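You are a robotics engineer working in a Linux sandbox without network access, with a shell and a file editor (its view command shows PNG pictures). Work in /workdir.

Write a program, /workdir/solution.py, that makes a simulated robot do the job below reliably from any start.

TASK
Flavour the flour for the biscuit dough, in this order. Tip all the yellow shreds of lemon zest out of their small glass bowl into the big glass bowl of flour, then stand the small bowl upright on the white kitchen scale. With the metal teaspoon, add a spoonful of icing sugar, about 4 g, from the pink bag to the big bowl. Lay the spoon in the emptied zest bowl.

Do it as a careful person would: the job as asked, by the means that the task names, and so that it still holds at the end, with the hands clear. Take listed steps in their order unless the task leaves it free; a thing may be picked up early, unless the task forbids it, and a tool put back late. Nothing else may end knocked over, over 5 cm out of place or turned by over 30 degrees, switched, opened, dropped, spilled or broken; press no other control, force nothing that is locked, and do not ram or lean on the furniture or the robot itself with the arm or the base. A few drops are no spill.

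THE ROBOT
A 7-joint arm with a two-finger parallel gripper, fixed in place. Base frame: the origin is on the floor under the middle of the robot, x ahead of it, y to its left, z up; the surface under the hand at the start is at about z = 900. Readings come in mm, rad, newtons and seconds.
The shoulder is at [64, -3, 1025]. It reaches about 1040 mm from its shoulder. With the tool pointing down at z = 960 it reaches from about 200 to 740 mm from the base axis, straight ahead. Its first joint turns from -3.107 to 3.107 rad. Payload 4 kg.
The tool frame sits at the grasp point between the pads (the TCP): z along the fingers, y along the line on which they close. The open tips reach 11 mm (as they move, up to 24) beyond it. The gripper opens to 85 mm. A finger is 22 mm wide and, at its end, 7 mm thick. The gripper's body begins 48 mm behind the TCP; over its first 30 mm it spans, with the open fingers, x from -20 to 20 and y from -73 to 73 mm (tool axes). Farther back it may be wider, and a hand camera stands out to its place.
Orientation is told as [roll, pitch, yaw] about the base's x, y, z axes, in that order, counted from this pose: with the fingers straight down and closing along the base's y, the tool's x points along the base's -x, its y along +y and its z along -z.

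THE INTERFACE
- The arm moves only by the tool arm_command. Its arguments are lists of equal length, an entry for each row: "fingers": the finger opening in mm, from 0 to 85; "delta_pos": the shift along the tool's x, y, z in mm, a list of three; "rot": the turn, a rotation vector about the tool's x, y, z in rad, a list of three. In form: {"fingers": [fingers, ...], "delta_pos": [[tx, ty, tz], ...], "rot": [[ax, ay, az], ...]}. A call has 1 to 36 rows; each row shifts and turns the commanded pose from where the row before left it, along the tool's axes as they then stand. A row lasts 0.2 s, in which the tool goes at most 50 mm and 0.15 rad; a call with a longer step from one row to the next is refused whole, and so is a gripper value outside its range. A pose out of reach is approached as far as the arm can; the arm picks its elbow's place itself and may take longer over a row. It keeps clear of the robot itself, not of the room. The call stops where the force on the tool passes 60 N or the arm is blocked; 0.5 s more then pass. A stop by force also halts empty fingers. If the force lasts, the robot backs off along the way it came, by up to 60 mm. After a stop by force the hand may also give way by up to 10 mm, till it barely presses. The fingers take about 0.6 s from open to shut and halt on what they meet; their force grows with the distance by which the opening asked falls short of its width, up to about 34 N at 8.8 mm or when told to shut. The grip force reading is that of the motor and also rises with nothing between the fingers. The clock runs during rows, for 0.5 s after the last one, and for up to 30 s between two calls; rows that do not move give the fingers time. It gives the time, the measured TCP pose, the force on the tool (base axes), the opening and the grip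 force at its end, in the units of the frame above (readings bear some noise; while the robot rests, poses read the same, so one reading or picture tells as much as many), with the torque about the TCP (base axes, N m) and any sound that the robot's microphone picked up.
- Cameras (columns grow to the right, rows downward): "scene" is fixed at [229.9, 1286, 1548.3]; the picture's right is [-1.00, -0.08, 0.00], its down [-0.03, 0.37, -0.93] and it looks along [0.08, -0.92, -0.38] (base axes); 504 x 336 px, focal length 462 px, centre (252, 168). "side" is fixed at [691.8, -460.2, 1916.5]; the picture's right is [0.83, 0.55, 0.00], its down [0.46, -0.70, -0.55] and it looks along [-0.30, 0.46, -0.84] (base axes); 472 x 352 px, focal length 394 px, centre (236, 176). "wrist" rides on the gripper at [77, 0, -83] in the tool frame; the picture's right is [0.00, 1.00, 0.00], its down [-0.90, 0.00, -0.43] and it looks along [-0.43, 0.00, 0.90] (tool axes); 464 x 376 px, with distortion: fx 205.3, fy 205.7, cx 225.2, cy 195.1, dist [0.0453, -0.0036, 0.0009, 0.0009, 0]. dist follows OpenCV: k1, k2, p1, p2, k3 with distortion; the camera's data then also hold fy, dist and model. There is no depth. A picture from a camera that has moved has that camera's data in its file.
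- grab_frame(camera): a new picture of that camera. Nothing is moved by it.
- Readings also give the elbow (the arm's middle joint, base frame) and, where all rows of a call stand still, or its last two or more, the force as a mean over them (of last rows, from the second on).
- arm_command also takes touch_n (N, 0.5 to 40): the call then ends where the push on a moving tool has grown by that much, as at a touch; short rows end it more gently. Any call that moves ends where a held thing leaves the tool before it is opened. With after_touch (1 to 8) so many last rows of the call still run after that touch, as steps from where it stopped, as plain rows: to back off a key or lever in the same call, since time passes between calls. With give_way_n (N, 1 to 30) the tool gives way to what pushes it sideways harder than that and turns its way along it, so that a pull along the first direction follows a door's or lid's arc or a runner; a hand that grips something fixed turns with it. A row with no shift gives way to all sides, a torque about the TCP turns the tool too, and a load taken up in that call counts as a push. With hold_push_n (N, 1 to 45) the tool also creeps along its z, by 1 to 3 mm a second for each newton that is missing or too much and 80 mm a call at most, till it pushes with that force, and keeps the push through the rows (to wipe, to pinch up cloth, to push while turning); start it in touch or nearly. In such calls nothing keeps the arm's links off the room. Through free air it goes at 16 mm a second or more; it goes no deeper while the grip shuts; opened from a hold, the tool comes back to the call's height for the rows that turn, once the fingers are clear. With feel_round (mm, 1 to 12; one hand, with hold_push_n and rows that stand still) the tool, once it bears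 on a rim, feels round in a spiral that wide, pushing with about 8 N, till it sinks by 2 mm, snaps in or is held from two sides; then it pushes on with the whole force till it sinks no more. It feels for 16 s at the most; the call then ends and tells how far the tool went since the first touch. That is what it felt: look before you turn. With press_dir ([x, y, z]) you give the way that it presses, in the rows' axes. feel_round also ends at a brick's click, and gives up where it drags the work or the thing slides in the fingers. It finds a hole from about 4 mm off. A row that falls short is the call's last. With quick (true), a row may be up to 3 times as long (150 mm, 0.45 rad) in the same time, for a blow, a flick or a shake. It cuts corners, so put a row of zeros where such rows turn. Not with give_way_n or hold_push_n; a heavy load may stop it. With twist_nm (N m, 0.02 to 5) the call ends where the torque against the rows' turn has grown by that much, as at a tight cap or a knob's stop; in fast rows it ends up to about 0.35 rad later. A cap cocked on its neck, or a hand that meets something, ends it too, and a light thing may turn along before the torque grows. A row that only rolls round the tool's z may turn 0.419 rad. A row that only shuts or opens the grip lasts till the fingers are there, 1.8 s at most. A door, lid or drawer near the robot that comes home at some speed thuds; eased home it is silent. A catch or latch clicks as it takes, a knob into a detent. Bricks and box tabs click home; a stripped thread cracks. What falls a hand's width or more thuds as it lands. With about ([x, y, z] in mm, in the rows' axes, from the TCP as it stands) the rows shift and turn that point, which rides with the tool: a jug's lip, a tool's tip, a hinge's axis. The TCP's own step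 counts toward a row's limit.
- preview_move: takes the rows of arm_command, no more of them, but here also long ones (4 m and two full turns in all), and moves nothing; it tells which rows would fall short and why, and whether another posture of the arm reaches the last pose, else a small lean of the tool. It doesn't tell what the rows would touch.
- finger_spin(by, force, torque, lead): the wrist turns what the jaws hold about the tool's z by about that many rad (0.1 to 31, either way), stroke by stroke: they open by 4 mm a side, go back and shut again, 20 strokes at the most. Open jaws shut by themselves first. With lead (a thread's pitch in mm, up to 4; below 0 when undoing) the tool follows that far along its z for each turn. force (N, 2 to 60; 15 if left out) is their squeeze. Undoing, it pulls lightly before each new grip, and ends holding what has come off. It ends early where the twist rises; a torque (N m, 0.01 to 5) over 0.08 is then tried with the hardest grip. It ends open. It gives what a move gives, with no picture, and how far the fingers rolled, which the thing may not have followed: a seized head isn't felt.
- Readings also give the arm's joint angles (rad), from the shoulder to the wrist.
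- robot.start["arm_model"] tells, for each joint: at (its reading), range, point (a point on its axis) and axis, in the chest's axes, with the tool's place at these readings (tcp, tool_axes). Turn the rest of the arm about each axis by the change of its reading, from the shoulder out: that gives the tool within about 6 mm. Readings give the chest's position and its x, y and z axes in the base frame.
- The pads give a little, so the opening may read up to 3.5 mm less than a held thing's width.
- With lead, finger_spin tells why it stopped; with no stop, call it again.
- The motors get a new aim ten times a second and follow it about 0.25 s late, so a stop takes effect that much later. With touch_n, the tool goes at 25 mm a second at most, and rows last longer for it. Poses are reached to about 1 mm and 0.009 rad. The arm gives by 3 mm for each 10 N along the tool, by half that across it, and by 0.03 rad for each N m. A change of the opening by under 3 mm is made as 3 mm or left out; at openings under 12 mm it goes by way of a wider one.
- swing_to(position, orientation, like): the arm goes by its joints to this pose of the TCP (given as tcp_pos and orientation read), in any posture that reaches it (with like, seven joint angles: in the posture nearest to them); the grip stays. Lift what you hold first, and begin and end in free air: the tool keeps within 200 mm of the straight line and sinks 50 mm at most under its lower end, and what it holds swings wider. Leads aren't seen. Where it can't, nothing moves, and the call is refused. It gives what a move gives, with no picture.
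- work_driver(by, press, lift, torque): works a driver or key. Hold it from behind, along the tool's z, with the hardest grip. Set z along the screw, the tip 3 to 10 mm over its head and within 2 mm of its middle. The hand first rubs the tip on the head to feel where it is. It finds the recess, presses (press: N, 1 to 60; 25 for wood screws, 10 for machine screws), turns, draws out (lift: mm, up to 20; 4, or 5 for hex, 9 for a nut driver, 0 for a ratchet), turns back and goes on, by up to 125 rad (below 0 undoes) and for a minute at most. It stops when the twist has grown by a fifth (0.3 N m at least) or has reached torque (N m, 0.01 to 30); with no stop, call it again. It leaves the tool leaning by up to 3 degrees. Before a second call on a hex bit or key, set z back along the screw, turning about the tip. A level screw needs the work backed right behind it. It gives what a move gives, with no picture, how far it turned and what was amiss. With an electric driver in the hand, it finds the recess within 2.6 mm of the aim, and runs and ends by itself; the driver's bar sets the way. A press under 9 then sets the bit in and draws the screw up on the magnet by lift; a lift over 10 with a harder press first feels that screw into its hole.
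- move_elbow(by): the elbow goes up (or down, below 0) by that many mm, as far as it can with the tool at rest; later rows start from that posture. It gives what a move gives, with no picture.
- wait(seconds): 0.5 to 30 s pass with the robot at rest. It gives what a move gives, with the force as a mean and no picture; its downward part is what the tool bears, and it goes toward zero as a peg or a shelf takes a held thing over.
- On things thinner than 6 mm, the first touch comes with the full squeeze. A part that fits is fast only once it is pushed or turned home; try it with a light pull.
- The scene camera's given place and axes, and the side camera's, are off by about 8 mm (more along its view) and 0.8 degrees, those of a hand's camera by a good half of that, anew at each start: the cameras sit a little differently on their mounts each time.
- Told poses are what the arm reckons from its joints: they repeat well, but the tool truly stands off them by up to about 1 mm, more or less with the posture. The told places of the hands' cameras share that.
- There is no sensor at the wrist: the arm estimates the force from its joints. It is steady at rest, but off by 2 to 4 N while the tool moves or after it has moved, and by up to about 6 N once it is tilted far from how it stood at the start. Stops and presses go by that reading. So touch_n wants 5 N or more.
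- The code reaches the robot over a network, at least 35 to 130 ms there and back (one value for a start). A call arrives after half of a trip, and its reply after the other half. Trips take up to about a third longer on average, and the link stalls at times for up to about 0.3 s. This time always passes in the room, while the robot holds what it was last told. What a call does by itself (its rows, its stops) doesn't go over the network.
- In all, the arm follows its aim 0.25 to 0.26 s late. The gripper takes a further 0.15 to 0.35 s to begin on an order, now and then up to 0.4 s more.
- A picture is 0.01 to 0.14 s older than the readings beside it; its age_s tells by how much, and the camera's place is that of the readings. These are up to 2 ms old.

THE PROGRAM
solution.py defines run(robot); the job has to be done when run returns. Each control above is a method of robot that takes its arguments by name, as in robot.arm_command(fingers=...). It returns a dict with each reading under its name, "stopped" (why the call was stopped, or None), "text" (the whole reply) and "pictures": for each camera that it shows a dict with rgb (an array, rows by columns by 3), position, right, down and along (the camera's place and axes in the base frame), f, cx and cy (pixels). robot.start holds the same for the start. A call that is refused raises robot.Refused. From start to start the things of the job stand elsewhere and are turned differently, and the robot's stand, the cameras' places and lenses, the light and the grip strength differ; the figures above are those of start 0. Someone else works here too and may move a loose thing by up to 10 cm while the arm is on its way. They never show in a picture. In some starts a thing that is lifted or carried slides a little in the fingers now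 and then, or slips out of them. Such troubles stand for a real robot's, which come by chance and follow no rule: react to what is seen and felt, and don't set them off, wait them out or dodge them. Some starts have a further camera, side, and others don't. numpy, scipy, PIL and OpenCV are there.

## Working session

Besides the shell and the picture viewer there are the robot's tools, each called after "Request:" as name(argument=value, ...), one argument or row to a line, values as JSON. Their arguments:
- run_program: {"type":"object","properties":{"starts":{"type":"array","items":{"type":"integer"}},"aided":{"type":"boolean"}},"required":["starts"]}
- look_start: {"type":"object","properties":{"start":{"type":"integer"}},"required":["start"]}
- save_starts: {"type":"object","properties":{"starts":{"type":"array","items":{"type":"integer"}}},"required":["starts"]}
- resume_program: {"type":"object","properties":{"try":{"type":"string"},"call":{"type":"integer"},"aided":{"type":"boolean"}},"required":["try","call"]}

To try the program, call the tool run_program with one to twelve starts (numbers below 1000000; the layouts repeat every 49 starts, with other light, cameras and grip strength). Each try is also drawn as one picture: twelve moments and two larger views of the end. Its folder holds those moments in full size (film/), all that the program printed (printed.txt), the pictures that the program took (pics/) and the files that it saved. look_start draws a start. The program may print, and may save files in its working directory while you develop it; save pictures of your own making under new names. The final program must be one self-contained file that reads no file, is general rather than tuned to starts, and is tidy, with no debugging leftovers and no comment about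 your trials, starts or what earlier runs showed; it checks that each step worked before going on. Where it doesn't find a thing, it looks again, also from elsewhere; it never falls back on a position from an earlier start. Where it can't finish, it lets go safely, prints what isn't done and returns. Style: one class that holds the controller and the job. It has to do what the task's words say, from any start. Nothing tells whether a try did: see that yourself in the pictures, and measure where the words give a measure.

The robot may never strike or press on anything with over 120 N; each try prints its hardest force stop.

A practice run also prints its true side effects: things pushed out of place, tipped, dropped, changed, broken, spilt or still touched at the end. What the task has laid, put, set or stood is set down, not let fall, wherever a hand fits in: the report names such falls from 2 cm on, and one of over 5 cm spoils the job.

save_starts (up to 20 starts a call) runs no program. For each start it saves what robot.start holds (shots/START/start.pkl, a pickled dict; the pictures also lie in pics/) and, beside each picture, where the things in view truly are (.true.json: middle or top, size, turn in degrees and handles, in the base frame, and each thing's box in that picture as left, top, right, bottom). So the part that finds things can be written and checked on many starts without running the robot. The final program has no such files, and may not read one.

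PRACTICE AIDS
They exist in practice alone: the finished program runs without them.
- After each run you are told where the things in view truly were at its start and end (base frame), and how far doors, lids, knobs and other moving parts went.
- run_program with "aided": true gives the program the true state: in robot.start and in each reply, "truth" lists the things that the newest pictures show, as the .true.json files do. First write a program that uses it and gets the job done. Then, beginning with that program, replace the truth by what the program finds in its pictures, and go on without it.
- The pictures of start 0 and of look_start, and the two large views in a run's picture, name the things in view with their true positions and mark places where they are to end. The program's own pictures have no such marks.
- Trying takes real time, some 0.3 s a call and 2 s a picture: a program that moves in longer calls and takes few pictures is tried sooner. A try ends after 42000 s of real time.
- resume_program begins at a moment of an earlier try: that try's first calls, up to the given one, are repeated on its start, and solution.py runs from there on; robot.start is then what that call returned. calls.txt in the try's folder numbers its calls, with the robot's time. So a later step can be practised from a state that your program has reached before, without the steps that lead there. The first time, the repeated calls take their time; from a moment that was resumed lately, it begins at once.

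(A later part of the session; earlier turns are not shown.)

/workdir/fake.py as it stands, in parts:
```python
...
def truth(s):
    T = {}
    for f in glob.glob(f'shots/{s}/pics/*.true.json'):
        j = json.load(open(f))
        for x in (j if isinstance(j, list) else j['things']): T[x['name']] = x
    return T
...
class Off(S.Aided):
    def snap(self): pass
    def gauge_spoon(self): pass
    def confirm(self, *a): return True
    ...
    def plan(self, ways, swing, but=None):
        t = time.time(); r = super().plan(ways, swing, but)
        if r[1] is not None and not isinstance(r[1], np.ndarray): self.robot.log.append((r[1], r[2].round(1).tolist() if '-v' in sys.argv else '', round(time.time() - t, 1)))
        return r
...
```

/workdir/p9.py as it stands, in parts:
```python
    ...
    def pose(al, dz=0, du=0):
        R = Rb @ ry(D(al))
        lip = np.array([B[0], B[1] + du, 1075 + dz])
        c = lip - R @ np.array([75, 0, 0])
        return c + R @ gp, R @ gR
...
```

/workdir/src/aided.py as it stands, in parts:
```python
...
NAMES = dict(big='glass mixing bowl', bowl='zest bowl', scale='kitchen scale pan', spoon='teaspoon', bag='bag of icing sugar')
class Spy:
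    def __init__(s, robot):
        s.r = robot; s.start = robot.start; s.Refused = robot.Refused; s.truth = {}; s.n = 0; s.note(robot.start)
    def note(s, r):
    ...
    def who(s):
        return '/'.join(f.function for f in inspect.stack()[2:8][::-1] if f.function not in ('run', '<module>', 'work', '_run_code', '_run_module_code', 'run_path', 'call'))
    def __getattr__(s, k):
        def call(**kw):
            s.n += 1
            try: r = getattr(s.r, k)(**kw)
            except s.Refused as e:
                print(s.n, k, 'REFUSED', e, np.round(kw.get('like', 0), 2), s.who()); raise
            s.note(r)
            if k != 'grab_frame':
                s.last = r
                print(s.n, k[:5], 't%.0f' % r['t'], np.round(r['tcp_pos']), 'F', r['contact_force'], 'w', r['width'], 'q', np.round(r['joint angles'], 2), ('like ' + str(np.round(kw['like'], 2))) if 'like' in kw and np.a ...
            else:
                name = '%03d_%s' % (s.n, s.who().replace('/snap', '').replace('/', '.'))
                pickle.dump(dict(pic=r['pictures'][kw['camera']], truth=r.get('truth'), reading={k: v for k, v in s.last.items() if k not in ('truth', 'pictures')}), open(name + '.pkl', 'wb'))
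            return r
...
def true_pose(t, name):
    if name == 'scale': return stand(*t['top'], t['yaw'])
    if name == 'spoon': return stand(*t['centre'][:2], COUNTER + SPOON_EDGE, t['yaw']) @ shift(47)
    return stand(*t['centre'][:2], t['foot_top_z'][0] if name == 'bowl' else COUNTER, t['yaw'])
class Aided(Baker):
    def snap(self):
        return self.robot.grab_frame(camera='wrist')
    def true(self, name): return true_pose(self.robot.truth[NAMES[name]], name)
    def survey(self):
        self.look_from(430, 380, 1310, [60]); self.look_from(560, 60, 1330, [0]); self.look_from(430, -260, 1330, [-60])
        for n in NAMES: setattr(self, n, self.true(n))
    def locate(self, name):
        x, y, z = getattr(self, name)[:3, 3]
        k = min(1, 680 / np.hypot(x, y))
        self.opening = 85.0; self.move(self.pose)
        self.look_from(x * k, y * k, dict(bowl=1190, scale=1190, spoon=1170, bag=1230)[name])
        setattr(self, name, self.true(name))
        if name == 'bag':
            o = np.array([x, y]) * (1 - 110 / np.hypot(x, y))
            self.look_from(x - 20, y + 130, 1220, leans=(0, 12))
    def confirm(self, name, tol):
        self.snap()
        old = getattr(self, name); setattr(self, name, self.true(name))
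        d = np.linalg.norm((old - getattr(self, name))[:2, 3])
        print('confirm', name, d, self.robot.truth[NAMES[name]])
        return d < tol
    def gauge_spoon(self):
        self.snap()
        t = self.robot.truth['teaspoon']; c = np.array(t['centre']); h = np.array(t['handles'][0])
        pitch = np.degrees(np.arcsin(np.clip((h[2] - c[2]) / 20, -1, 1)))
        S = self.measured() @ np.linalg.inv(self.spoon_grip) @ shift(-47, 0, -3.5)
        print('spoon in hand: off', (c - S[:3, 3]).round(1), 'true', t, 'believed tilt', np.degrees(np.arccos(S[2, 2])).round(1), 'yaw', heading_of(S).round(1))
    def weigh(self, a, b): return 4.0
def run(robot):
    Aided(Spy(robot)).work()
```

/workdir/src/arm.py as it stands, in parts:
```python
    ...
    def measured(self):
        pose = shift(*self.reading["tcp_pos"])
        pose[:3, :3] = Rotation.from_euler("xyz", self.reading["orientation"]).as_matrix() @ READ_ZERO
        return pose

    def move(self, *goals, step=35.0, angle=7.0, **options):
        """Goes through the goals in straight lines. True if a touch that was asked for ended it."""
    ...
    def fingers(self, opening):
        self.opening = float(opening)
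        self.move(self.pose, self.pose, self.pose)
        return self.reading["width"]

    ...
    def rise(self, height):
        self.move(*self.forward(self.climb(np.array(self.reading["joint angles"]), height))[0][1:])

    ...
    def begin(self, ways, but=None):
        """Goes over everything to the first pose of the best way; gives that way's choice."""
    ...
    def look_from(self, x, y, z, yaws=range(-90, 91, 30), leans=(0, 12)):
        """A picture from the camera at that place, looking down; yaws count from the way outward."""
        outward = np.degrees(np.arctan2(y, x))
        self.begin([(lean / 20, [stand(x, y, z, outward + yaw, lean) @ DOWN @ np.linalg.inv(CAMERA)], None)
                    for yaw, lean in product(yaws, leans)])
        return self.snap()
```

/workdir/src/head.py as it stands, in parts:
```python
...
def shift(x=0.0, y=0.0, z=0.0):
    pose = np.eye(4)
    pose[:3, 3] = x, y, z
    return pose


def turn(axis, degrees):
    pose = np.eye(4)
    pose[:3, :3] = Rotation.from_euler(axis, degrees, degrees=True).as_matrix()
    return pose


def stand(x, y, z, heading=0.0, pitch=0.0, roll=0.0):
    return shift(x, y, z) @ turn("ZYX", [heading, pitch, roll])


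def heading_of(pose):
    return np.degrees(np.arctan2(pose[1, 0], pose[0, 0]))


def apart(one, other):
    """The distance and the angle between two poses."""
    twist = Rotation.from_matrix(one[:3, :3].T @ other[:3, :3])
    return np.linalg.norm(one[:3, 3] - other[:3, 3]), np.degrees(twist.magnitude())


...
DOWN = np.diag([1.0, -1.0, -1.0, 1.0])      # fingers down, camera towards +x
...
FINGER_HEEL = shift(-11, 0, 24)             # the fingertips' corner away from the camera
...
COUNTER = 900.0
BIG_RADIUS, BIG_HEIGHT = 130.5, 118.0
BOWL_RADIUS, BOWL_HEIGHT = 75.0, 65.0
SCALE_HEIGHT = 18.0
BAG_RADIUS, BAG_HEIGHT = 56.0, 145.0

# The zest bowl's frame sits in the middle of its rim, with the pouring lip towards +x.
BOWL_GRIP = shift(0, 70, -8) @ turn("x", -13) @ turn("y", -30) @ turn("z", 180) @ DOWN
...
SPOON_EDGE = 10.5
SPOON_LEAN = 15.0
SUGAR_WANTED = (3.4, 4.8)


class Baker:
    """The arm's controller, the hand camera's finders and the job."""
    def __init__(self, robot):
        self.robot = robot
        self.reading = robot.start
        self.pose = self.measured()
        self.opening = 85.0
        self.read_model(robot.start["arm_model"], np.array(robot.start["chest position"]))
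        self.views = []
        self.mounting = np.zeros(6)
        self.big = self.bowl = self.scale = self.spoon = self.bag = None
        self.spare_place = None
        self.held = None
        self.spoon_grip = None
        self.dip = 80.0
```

```bash
cd /workdir && cat fake.py && cp -r src src_v1 && python - <<'EOF'
import re
h=open('src/head.py').read()
h=h.replace('''        self.dip = 80.0
''','''        self.dip = 80.0
        self.done = set()
''')
open('src/head.py','w').write(h)
EOF
cat > src/job.py <<'EOF'
    # ---- Holding ----

    def check_grip(self):
        if self.reading["width"] < 1.2:
            raise RuntimeError(f"the {self.held} left the fingers")

    def withdraw(self, height):
        self.move(shift(z=height) @ self.pose, step=12)

    def let_go(self, opening):
        self.fingers(opening)
        self.held = None

    # ---- The zest ----

    @staticmethod
    def bowl_pose(x, y, foot, heading):
        return stand(x, y, foot + BOWL_HEIGHT, heading) @ BOWL_GRIP

    def held_bowl(self):
        """The place and the heading of the bowl in the hand."""
        rim = self.pose @ np.linalg.inv(BOWL_GRIP)
        return *rim[:2, 3], (heading_of(rim @ turn("z", 90)) - 120) % 360 + 30

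    def pour_pose(self, heading, tilt, rise=0.0):
        """The lip stays over the middle of the big bowl, higher while the small bowl hangs below it."""
        lip = COUNTER + BIG_HEIGHT + 57 + 0.8 * max(0, 60 - tilt) + rise
        return stand(*self.big[:2, 3], lip, heading, tilt) @ shift(-BOWL_RADIUS) @ BOWL_GRIP

    def pour_way(self, x, y, heading, pouring):
        over = self.pour_pose(pouring, 0) @ np.linalg.inv(BOWL_GRIP)
        halfway = self.bowl_pose(*(over[:2, 3] + (x, y)) / 2, CARRY, (heading + pouring) / 2)
        return [self.bowl_pose(x, y, CARRY, heading), halfway,
                *(self.pour_pose(pouring, tilt) for tilt in (0, 20, 40, 60, 80, 100, 120, 136))]

    def take_bowl(self):
        """Takes the zest bowl by its rim, from a side that lets the arm pour."""
        self.locate("bowl")
        x, y, foot = self.bowl[:3, 3]
        if foot == COUNTER:
            self.spare_place = x, y
        ways = []
        for heading, pouring in product(range(45, 346, 15), range(45, 136, 15)):
            grasp = self.bowl_pose(x, y, foot, heading)
            poses = [shift(z=60) @ grasp, grasp, *self.pour_way(x, y, heading, pouring)]
            ways.append((abs(heading - 100) / 300, poses, heading))
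        self.fingers(42)
        heading = self.begin(ways, but="bowl")
        self.confirm("bowl", 15)
        grasp = self.bowl_pose(*self.bowl[:3, 3], heading)
        self.move(shift(z=35) @ grasp)
        if self.move(grasp, step=5, touch_n=8):
            raise RuntimeError("a finger met the zest bowl")
        self.confirm("bowl", 9)
        if not 3 < self.fingers(0) < 12:
            self.fingers(42)
            raise RuntimeError("the fingers missed the zest bowl's rim")
        self.held = "bowl"
        self.move(shift(z=15) @ grasp, step=5)
        self.move(self.bowl_pose(*self.bowl[:2, 3], CARRY, heading), step=20)
        self.check_grip()

    def tip_zest(self):
        self.take_bowl()
        for _ in range(3):
            ways = [(0, self.pour_way(*self.held_bowl(), pouring), pouring) for pouring in range(45, 136, 15)]
            poses, pouring, _ = self.plan(ways, swing=False)
            self.move(*poses[:3], step=25, angle=5)
            self.check_grip()
            if self.recheck("big") < 15:
                break
        else:
            raise RuntimeError("the big bowl does not stay in one place")
        self.move(*poses[3:], angle=4)
        shake = [self.pour_pose(pouring, 136, rise) for rise in (35, 35, -10, -10) * 3 + (0,)]
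        self.move(*shake, step=60, quick=True)
        self.move(*poses[-2:1:-1])
        self.check_grip()

    def bowl_way(self, x, y, foot):
        """From the hand's place to a stop short of the goal, with a view of it, then over and onto it."""
        *here, start = self.held_bowl()
        ways = []
        for change in range(-150, 151, 15):
            heading = start + change
            short = (stand(x, y, 0, heading) @ shift(-60))[:2, 3]
            ways.append((abs(change) / 200, [self.bowl_pose(*(short + here) / 2, CARRY, start + change / 2),
                                             self.bowl_pose(*short, CARRY, heading),
                                             self.bowl_pose(x, y, CARRY, heading),
                                             self.bowl_pose(x, y, foot, heading)], None))
        return self.plan(ways, swing=False)[0]

    def set_bowl_down(self, over, rest):
        self.move(over, shift(z=32) @ rest, step=20)
        if not self.move(shift(z=-25) @ rest, step=2, touch_n=5):
            raise RuntimeError("the zest bowl met nothing to stand on")
        self.let_go(34)
        self.bowl = shift(*(rest @ np.linalg.inv(BOWL_GRIP) @ shift(z=-BOWL_HEIGHT))[:3, 3].round())
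        self.withdraw(60)

    def stand_bowl(self):
        if not self.held:
            self.locate("scale")
            self.take_bowl()
        for _ in range(3):
            poses = self.bowl_way(*self.scale[:3, 3])
            self.move(*poses[:2], step=25)
            self.check_grip()
            if self.recheck("scale") < 12:
                break
        else:
            raise RuntimeError("the scale does not stay in one place")
        self.set_bowl_down(*poses[2:])
        view = self.locate("bowl")
        if self.zest_left(view):
            self.done.clear()
            raise RuntimeError("some zest is still in its bowl")
        if apart(self.bowl, self.scale)[0] > 35:
            raise RuntimeError("the zest bowl stands off the middle of the scale")

    # ---- The spoon ----

    @staticmethod
    def spoon_hold(lean):
        """The tool in the frame of the lying spoon, with the fingertips just on the counter."""
        heel = shift(-84, 0, max(0, -22 * np.sin(np.radians(lean))) - SPOON_EDGE)
        return heel @ turn("y", -lean) @ DOWN @ np.linalg.inv(FINGER_HEEL)

    def take_spoon(self):
        """Takes the spoon by its handle, with the tool leaning as the scoop needs it if the arm can."""
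        self.locate("spoon")
        ways = []
        for lean in (SPOON_LEAN, 0, -15):
            grasp = self.spoon @ self.spoon_hold(lean)
            ways.append(((SPOON_LEAN - lean) / 4, [shift(z=45) @ grasp, grasp], lean))
        self.fingers(24)
        hold = self.spoon_hold(self.begin(ways))
        self.confirm("spoon", 15)
        grasp = self.spoon @ hold
        self.move(shift(z=14) @ grasp, step=15)
        self.move(shift(z=-5) @ grasp, step=1.5, touch_n=5)
        if abs(self.pose[2, 3] - grasp[2, 3]) > 3.5:
            raise RuntimeError("the fingers did not get down beside the spoon")
        self.move(shift(z=0.5) @ self.pose)
        self.confirm("spoon", 5)
        if self.fingers(0) < 5:
            self.fingers(24)
            raise RuntimeError("the fingers missed the spoon's handle")
        self.held, self.spoon_grip = "spoon", hold
        self.move(shift(z=35) @ self.pose, step=8)
        self.check_grip()
        self.gauge_spoon()

    def holds_for_scooping(self):
        distance, angle = apart(self.spoon_grip, self.spoon_hold(SPOON_LEAN))
        return self.held == "spoon" and distance < 14 and angle < 11

    def set_spoon_down(self):
        """Lays the spoon where the zest bowl stood, turned so that it is easy to take again."""
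        ways = []
        for heading in (-105, -90, -75, 75, 90, 105):
            spoon = stand(*self.spare_place, COUNTER + SPOON_EDGE, heading) @ shift(47)
            rest = spoon @ self.spoon_grip
            ways.append((0, [shift(z=45) @ rest, rest, spoon @ self.spoon_hold(SPOON_LEAN)], spoon))
        self.spoon = self.begin(ways)
        self.move(shift(z=15) @ self.spoon @ self.spoon_grip, step=15)
        self.move(shift(z=-6) @ self.spoon @ self.spoon_grip, step=1.5, touch_n=5)
        self.let_go(24)
        self.withdraw(40)

    def spoon_pose(self, place, heading, ahead, height, pitch, roll=0.0):
        """The tool's pose that puts the spoon's hollow ahead of place and height over its foot."""
        return stand(*place[:3, 3], heading) @ stand(ahead, 0, height, 0, pitch, roll) @ self.spoon_grip

    # ---- The sugar ----

    def scoop_way(self, heading, level):
        """In steeply, forward through the sugar, then out as flat as the bag's rear edge allows."""
        keys = [(0, 185, 68), (-3, 115, 70), (0, self.dip + 3, 70)]
        for height in np.linspace(self.dip, 155, 9):
            pitch = np.interp(height, (60, 80, 100, 110, 140, 155), (61, 53, 43, 36, 10, 2))
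            keys.append((np.interp(height, (80, 155), (22, 10)), height, max(pitch, level)))
        return [self.spoon_pose(self.bag, heading, *key) for key in keys]

    def carry_way(self, place, heading, level, tipping):
        middle = shift(*(place[:3, 3] + self.big[:3, 3]) / 2)
        return [self.spoon_pose(place, heading, 8, 175, level),
                self.spoon_pose(middle, (heading + tipping) / 2, 0, 175, level),
                *(self.spoon_pose(self.big, tipping, 0, height, pitch)
                  for height, pitch in ((165, level), (135, 30), (122, 50), (122, 76)))]

    def empty_spoon(self, *poses):
        """Tips the spoon through the poses and jogs it."""
        self.move(*poses, step=10, angle=4)
        self.move(*[shift(z=20) @ self.pose, self.pose] * 2)

    def scoop(self):
        """Scoops deeper or shallower till the spoon bears the amount wanted; gives its heading and pitch."""
        ways = []
        for side, skew, level in product((0, 180), (0, -10, 10, -20, 20), (5, 15, 25)):
            heading = heading_of(self.bag) + side + skew
            scoop = self.scoop_way(heading, level)
            ways += [(abs(skew) / 15 + level / 30 + abs(change) / 200,
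                      [shift(z=45) @ scoop[-1], *scoop, *self.carry_way(self.bag, heading, level, heading + change)],
                      (side + skew, level)) for change in (-60, 0, 60)]
        offset, level = self.begin(ways, but="bag")
        self.confirm("bag", 20)
        for _ in range(10):
            self.gauge_spoon()
            if not self.holds_for_scooping():
                raise RuntimeError("the spoon has slid too far in the fingers")
            heading = heading_of(self.bag) + offset
            poses = self.scoop_way(heading, level)
            self.move(poses[-1], step=20)
            empty = self.snap()
            self.move(poses[0], step=20)
            self.move(poses[1], step=15, angle=4)
            self.move(*poses[2:], step=5, angle=2.5)
            self.check_grip()
            grams = self.weigh(empty, self.snap())
            if SUGAR_WANTED[0] <= grams <= SUGAR_WANTED[1]:
                return heading, level
            self.dip = np.clip(self.dip + np.clip(2 * (grams - np.mean(SUGAR_WANTED)), -7, 7), 58, 105)
            self.empty_spoon(*poses[-2:-6:-1], poses[1])
            self.move(poses[0], shift(z=45) @ poses[-1], step=20)
            self.confirm("bag", 20)
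        raise RuntimeError("no fitting spoonful came out of the bag")

    def add_sugar(self):
        self.locate("bag")
        self.take_spoon()
        if not self.holds_for_scooping():
            self.set_spoon_down()
            self.take_spoon()
        heading, level = self.scoop()
        place = self.bag
        for _ in range(3):
            ways = [(abs(change) / 200, self.carry_way(place, heading, level, heading + change), heading + change)
                    for change in range(-105, 106, 15)]
            poses, heading, _ = self.plan(ways, swing=False, but="bag")
            self.move(*poses[:3], step=14, angle=3)
            self.check_grip()
            place = self.big
            if self.recheck("big") < 25:
                break
        self.empty_spoon(*poses[3:])
        self.done.add("add the sugar")
        self.move(*poses[-2:1:-1])
        self.snap()

    def lay_spoon(self):
        if not self.held:
            self.locate("bowl")
            self.take_spoon()
        ways = []
        for heading, roll in product(range(0, 360, 15), (0, -12, 12, -24, 24)):
            rest = self.spoon_pose(self.bowl, heading, *SPOON_REST, roll)
            ways.append((abs(roll) / 20, [shift(z=85) @ rest, rest], (heading, roll)))
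        heading, roll = self.begin(ways, but="bowl")
        self.confirm("bowl", 15)
        self.gauge_spoon()
        rest = self.spoon_pose(self.bowl, heading, *SPOON_REST, roll)
        self.move(shift(z=20) @ rest, step=15)
        self.move(rest, step=2, touch_n=5)
        self.let_go(30)
        self.withdraw(65)
        if not self.spoon_in_bowl(self.locate("bowl")):
            raise RuntimeError("the spoon is not to be seen in the zest bowl")

    # ---- The job ----

    def free_hand(self):
        """Sets down whatever is still held, where the zest bowl stood, and draws the hand up."""
        if self.held and self.reading["width"] < 1.2:
            setattr(self, self.held, shift(*self.pose[:2, 3], COUNTER))
            self.held = None
        if self.held == "bowl":
            x, y, heading = self.held_bowl()
            self.move(self.bowl_pose(x, y, CARRY, heading), step=20, angle=4)
            poses = self.bowl_way(*self.spare_place, COUNTER)
            self.move(*poses[:2], step=25)
            self.set_bowl_down(*poses[2:])
        elif self.held == "spoon":
            self.set_spoon_down()
        self.rise(COUNTER + 220)

    def work(self):
        steps = {"tip the zest into the flour": self.tip_zest, "stand its bowl on the scale": self.stand_bowl,
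                 "add the sugar": self.add_sugar, "lay the spoon in the bowl": self.lay_spoon}
        for _ in range(12):
            try:
                self.free_hand()
                self.survey()
                for name, step in steps.items():
                    if name not in self.done:
                        step()
                        self.done.add(name)
                break
            except (RuntimeError, self.robot.Refused) as trouble:
                print("Setback:", trouble)
        try:
            self.free_hand()
        except (RuntimeError, self.robot.Refused) as trouble:
            print("The hand could not be freed:", trouble)
        left = [name for name in steps if name not in self.done]
        print("Not done: " + "; ".join(left) if left else "Done.")


def run(robot):
    Baker(robot).work()
EOF
python - <<'EOF'
h=open('/workdir/src/head.py').read()
h=h.replace('''BAG_RADIUS, BAG_HEIGHT = 56.0, 145.0
''','''BAG_RADIUS, BAG_HEIGHT = 56.0, 145.0
CARRY = COUNTER + BIG_HEIGHT + 40           # the height of the zest bowl's foot on its way
''').replace('''SPOON_LEAN = 15.0
''','''SPOON_LEAN = 15.0
SPOON_REST = (23.0, 24.0, 33.0)             # in the zest bowl: ahead of its middle, over its foot, pitch
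''').replace('''        self.spoon_grip = None
''','''        self.spoon_grip = self.spoon_hold(SPOON_LEAN)
''')
open('/workdir/src/head.py','w').write(h)
EOF
```

```text
"""kinematic stand-in for the robot, to test the planning offline"""
import sys, pickle, json, glob, time, numpy as np
import importlib.util
spec = importlib.util.spec_from_file_location('sol', 'solution.py'); S = importlib.util.module_from_spec(spec); spec.loader.exec_module(S)
from scipy.spatial.transform import Rotation
def truth(s):
    T = {}
    for f in glob.glob(f'shots/{s}/pics/*.true.json'):
        j = json.load(open(f))
        for x in (j if isinstance(j, list) else j['things']): T[x['name']] = x
    return T
class Fake:
    class Refused(Exception): pass
    def __init__(s, n):
        s.start = pickle.load(open(f'shots/{n}/start.pkl', 'rb')); s.truth = truth(n)
        s.k = S.Baker(s); s.q = np.array(s.start['joint angles']); s.pose = s.k.pose.copy(); s.w = 85; s.slack = 9; s.log = []
    def reply(s, stopped=None, text=''):
        return {'stopped': stopped, 'text': text, 'tcp_pos': s.pose[:3, 3].tolist(), 'orientation': Rotation.from_matrix(s.pose[:3, :3] @ S.READ_ZERO).as_euler('xyz').tolist(), 'joint angles': s.q.tolist(), 'width': max(s.w, 7)}
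    def arm_command(s, fingers, delta_pos, rot, touch_n=None, **kw):
        s.w = fingers[-1]
        for d, r in zip(delta_pos, rot):
            assert kw.get('quick') or (np.linalg.norm(d) <= 50 and np.linalg.norm(r) <= 0.15)
            T = S.shift(*d); T[:3, :3] = Rotation.from_rotvec(r).as_matrix(); s.pose = s.pose @ T
            q, miss, _ = s.k.inverse(s.q[None], s.pose[None], 6); s.q = q[0]
            if miss[0] > 5e-3: return s.reply(None, 'out of reach')
            if touch_n and (min((s.pose@[11,0,24,1])[2],(s.pose@[-11,0,24,1])[2]) < 900.3 or (touch_n == 5 and s.b.held == 'bowl' and s.pose[2, 3] < 975)): return s.reply('as much as was asked')
        return s.reply()
    def swing_to(s, position, orientation, like):
        s.pose = S.shift(*position); s.pose[:3, :3] = Rotation.from_euler('xyz', orientation).as_matrix() @ S.READ_ZERO; s.q = np.array(like)
        return s.reply()
class Off(S.Aided):
    def snap(self): pass
    def gauge_spoon(self): pass
    def confirm(self, *a): return True
    def true(self, name):
        return getattr(self, name) if getattr(self, name) is not None else super().true(name)
    def plan(self, ways, swing, but=None):
        t = time.time(); r = super().plan(ways, swing, but)
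        if r[1] is not None and not isinstance(r[1], np.ndarray): self.robot.log.append((r[1], r[2].round(1).tolist() if '-v' in sys.argv else '', round(time.time() - t, 1)))
        return r
import traceback
for n in [int(a) for a in sys.argv[1:] if a[0] != '-']:
    f = Fake(n); f.b = b = Off(f)
    try: b.work(); print(n, 'ok', f.log)
    except Exception as e:
        print(n, 'FAIL', e, [x.name for x in traceback.extract_tb(e.__traceback__)][2:], f.log, f.q.round(2))
```

```bash
cd /workdir && python - <<'EOF'
j=open('src/job.py').read()
j=j.replace('''    def tip_zest(self):
        self.take_bowl()
''','''    def tip_zest(self):
        self.locate("big")
        self.locate("scale")
        self.take_bowl()
''').replace('''    def add_sugar(self):
        self.locate("bag")
''','''    def add_sugar(self):
        self.locate("big")
        self.locate("bag")
''').replace('''            self.set_spoon_down()
        self.rise(COUNTER + 220)
''','''            self.set_spoon_down()
        elif self.pose[2, 3] < COUNTER + 120:
            self.withdraw(55)
        self.rise(COUNTER + 220)
''').replace('''                self.free_hand()
                self.survey()
''','''                self.free_hand()
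                if not self.views:
                    self.survey()
''')
open('src/job.py','w').write(j)
a=open('src/aided.py').read()
a=a[:a.index('class Aided')]+'''class Aided(Baker):
    def snap(self):
        self.views.append(0)
        return self.robot.grab_frame(camera='wrist')
    def true(self, name): return true_pose(self.robot.truth[NAMES[name]], name)
    def survey(self):
        self.look_from(430, 380, 1310, [60]); self.look_from(560, 60, 1330, [0]); self.look_from(430, -260, 1330, [-60])
        for n in NAMES: setattr(self, n, self.true(n))
    def locate(self, name):
        self.robot.tag = name
        if self.opening != 85: self.fingers(85)
        for _ in range(2):
            old = getattr(self, name)
            x, y, z = old[:3, 3]
            k = min(1, 680 / np.hypot(x, y))
            self.look_from(x * k, y * k, dict(bowl=1190, scale=1190, spoon=1170, bag=1250, big=1300)[name])
            setattr(self, name, self.true(name))
            if apart(old, self.true(name))[0] < 50: break
        self.robot.tag = ''
        print('locate', name, self.robot.truth[NAMES[name]])
    def recheck(self, name):
        self.robot.tag = name; self.snap(); self.robot.tag = ''
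        old = getattr(self, name); setattr(self, name, self.true(name))
        d = np.linalg.norm((old - getattr(self, name))[:2, 3])
        if d > 3: print('MOVED', name, d, self.robot.truth[NAMES[name]])
        return d
    def confirm(self, name, tol):
        if self.recheck(name) > tol: raise RuntimeError(name + ' has moved')
    def gauge_spoon(self):
        self.snap()
        t = self.robot.truth['teaspoon']; c = np.array(t['centre']); h = np.array(t['handles'][0])
        S = self.measured() @ np.linalg.inv(self.spoon_grip) @ shift(-47, 0, -3.5)
        d = np.linalg.inv(S) @ [*c, 1]
        tilt = np.degrees(np.arccos(S[2, 2]))
        if np.linalg.norm(d[:3]) > 4:
            S = S @ shift(*d[:3]) @ turn('y', t['tilt'] - tilt if tilt > 12 else 0) @ shift(47, 0, 3.5)
            self.spoon_grip = np.linalg.inv(S) @ self.measured()
            print('SLID', d[:3].round(1), t['tilt'] - tilt, 'w', self.reading['width'])
    def weigh(self, a, b): return 4.0
    def zest_left(self, v): return False
    def spoon_in_bowl(self, v): return True
def run(robot):
    Aided(Spy(robot)).work()
'''
a=a.replace("s.n = 0;","s.n = 0; s.tag = '';").replace(".replace('/', '.'))",".replace('/', '.') + ('=' + s.tag if s.tag else ''))")
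a=a.replace("print(s.n, k[:5],","print(file=s.log, *(s.n, k[:5],").replace("r.get('sound', ''), s.who())","r.get('sound', ''), s.who()), flush=True)").replace("s.n = 0;","s.n = 0; s.log = open('log.txt', 'w');")
open('src/aided.py','w').write(a)
EOF
cat > src/weigh_dev.py <<'EOF'
class Weigher(Aided):
    extras = 3
    def extra(self, dip):
        self.dip = dip
        print('EXTRA dip', dip)
        heading, level = self.scoop()
        self.move(self.spoon_pose(self.bag, heading, 8, 185, level), step=14)
        ways = []
        for change, lv in product(range(-180, 181, 20), (15, 30)):
            h = heading + change
            mid = shift(*(self.bag[:3, 3] + self.bowl[:3, 3]) / 2)
            ways.append((abs(change) / 200 + lv / 30, [self.spoon_pose(mid, (heading + h) / 2, 0, 185, lv), self.spoon_pose(self.bowl, h, 0, 140, lv),
                 self.spoon_pose(self.bowl, h, 0, 90, 35), self.spoon_pose(self.bowl, h, 0, 65, 50), self.spoon_pose(self.bowl, h, 0, 65, 72)], None))
        try: poses = self.plan(ways, swing=False, but='bowl')[0]
        except RuntimeError:
            print('no way for extra'); p = self.scoop_way(heading, level); self.empty_spoon(p[-1], *p[-2:-6:-1], p[1]); self.move(p[0]); return
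        self.move(*poses[:2], step=14, angle=3)
        self.empty_spoon(*poses[2:])
        self.move(*poses[-2:0:-1])
        self.lcd()
    def lcd(self):
        x, y = self.scale[:2, 3]
        self.robot.tag = 'lcd'; self.look_from(x - 110, y, 1290, leans=(0,)); self.robot.tag = ''
    def lay_spoon(self):
        rng = np.random.default_rng(int(self.bag[0, 3] * 7 + self.spoon[1, 3] + self.extras) % 1000)
        while self.held and self.extras:
            self.extras -= 1
            self.extra(float(np.round(rng.uniform(73, 85))))
        super().lay_spoon()
def run(robot):
    Weigher(Spy(robot)).work()
EOF
python - <<'EOF'
f=open('/workdir/fake.py').read()
f=f.replace("class Off(S.Aided):","class Off(getattr(S,'Weigher',S.Aided)):").replace("    def snap(self): pass","    def snap(self): self.views.append(0)").replace("    def confirm(self, *a): return True\n","")
f=f.replace("s.pose[2, 3] < 975)","s.pose[2, 3] < 975 - (18 if s.pose[0,3]<560 else 0))")
open('/workdir/fake.py','w').write(f)
EOF
cat src/head.py src/arm.py src/job.py src/aided.py src/weigh_dev.py > solution.py; time python fake.py 12 13 14 15 16 17 | grep -v locate | cut -c1-200
```

```text
EXTRA dip 76.0
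no way for extra
EXTRA dip 81.0
no way for extra
EXTRA dip 74.0
no way for extra
Done.
12 ok [(105, '', 0.5), (75, '', 0.0), (15.0, '', 0.0), ((180, 25), '', 0.2), (np.float64(90.00000000000001), '', 0.0), ((180, 25), '', 0.2), ((180, 25), '', 0.2), ((180, 25), '', 0.2), ((135, 0), '', 
EXTRA dip 76.0
EXTRA dip 77.0
EXTRA dip 82.0
Done.
13 ok [(120, '', 0.7), (75, '', 0.0), (15.0, '', 0.0), ((0, 5), '', 0.4), (np.float64(-130.0), '', 0.0), ((0, 5), '', 0.4), ((0, 5), '', 0.4), ((0, 5), '', 0.4), ((240, 0), '', 0.2)]
EXTRA dip 81.0
no way for extra
EXTRA dip 78.0
no way for extra
EXTRA dip 79.0
no way for extra
Done.
14 ok [(105, '', 0.5), (75, '', 0.0), (15.0, '', 0.0), ((0, 25), '', 0.2), (np.float64(180.0), '', 0.0), ((0, 25), '', 0.2), ((0, 25), '', 0.2), ((0, 25), '', 0.2), ((240, 0), '', 0.2)]
EXTRA dip 81.0
EXTRA dip 79.0
EXTRA dip 81.0
Done.
15 ok [(120, '', 0.6), (90, '', 0.0), (15.0, '', 0.0), ((0, 15), '', 0.3), (np.float64(196.0), '', 0.0), ((0, 15), '', 0.3), ((0, 15), '', 0.3), ((0, 15), '', 0.3), ((240, 0), '', 0.2)]
EXTRA dip 83.0
no way for extra
EXTRA dip 85.0
no way for extra
EXTRA dip 73.0
no way for extra
Done.
16 ok [(120, '', 0.6), (90, '', 0.0), (15.0, '', 0.0), ((180, 15), '', 0.4), (np.float64(212.0), '', 0.0), ((180, 15), '', 0.4), ((180, 15), '', 0.4), ((180, 15), '', 0.4), ((255, 12), '', 0.2)]
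EXTRA dip 73.0
no way for extra
EXTRA dip 76.0
no way for extra
EXTRA dip 82.0
no way for extra
Done.
17 ok [(75, '', 0.5), (75, '', 0.0), (15.0, '', 0.0), ((0, 15), '', 0.3), (np.float64(82.0), '', 0.0), ((0, 5), '', 0.3), ((0, 5), '', 0.4), ((0, 15), '', 0.4), ((150, 0), '', 0.2)]
real	0m21.653s
user	0m21.550s
sys	0m0.185s
```

```bash
cd /workdir && python - <<'EOF'
w=open('src/weigh_dev.py').read()
w=w.replace('''for change, lv in product(range(-180, 181, 20), (15, 30)):''','''for change, lv, (p, r) in product(range(-180, 181, 20), (15, 30), ((72, 0), (50, 65), (50, -65))):''')
w=w.replace("self.spoon_pose(self.bowl, h, 0, 65, 50), self.spoon_pose(self.bowl, h, 0, 65, 72)]","self.spoon_pose(self.bowl, h, 0, 70, 45), self.spoon_pose(self.bowl, h, 0, 70, p, r)]").replace("+ lv / 30,","+ lv / 30 + abs(r) / 30,")
open('src/weigh_dev.py','w').write(w)
EOF
cat src/head.py src/arm.py src/job.py src/aided.py src/weigh_dev.py > solution.py; (python fake.py $(seq 12 30) > /tmp/a.txt & python fake.py $(seq 31 48) > /tmp/b.txt; wait); cat /tmp/a.txt /tmp/b.txt | grep -E "no way|^[0-9]+ |Setback|Not done" | cut -c1-40 | tr '\n' ';' | sed 's/no way for extra;/N/g'
```

```text
NNN12 ok [(105, '', 0.5), (75, '', 0.0), (1;13 ok [(120, '', 0.7), (75, '', 0.0), (1;NNN14 ok [(105, '', 0.5), (75, '', 0.0), (1;15 ok [(120, '', 0.6), (90, '', 0.0), (1;NNN16 ok [(120, '', 0.6), (90, '', 0.0), (1;NNN17 ok [(75, '', 0.5), (75, '', 0.0), (15;NNN18 ok [(135, '', 0.6), (90, '', 0.0), (1;19 ok [(120, '', 0.5), (90, '', 0.0), (1;NNN20 ok [(90, '', 0.5), (75, '', 0.0), (-1;NNN21 ok [(120, '', 0.6), (90, '', 0.0), (0;NNN22 ok [(120, '', 0.6), (90, '', 0.0), (1;NNN23 ok [(90, '', 0.5), (75, '', 0.0), (0,;NNN24 ok [(90, '', 0.5), (90, '', 0.0), (15;25 ok [(105, '', 0.4), (90, '', 0.0), (0;26 ok [(135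, '', 0.6), (75, '', 0.0), (1;NNN27 ok [(120, '', 0.5), (90, '', 0.0), (1;28 ok [(120, '', 0.4), (90, '', 0.0), (1;NNN29 ok [(90, '', 0.5), (75, '', 0.0), (15;NNN30 ok [(105, '', 0.6), (90, '', 0.0), (1;NNN31 ok [(105, '', 0.6), (75, '', 0.0), (1;NNN32 ok [(75, '', 0.5), (75, '', 0.0), (15;NNN33 ok [(135, '', 0.6), (75, '', 0.0), (1;34 ok [(135, '', 0.6), (75, '', 0.0), (1;35 ok [(90, '', 0.4), (90, '', 0.0), (15;NNN36 ok [(105, '', 0.5), (75, '', 0.0), (1;37 ok [(105, '', 0.4), (60, '', 0.0), (1;38 ok [(105, '', 0.4), (90, '', 0.0), (1;39 ok [(105, '', 0.4), (60, '', 0.0), (1;40 ok [(120, '', 0.6), (75, '', 0.0), (1;NNN41 ok [(90, '', 0.5), (75, '', 0.0), (15;NNN42 ok [(135, '', 0.6), (75, '', 0.0), (1;NNN43 ok [(105, '', 0.5), (75, '', 0.0), (1;NNN44 ok [(105, '', 0.4), (90, '', 0.0), (1;NNN45 ok [(90, '', 0.5), (75, '', 0.0), (0,;46 ok [(90, '', 0.4), (90, '', 0.0), (15;47 ok [(90, '', 0.4), (60, '', 0.0), (15;NNN48 ok [(105, '', 0.5), (90, '', 0.0), (0;
```

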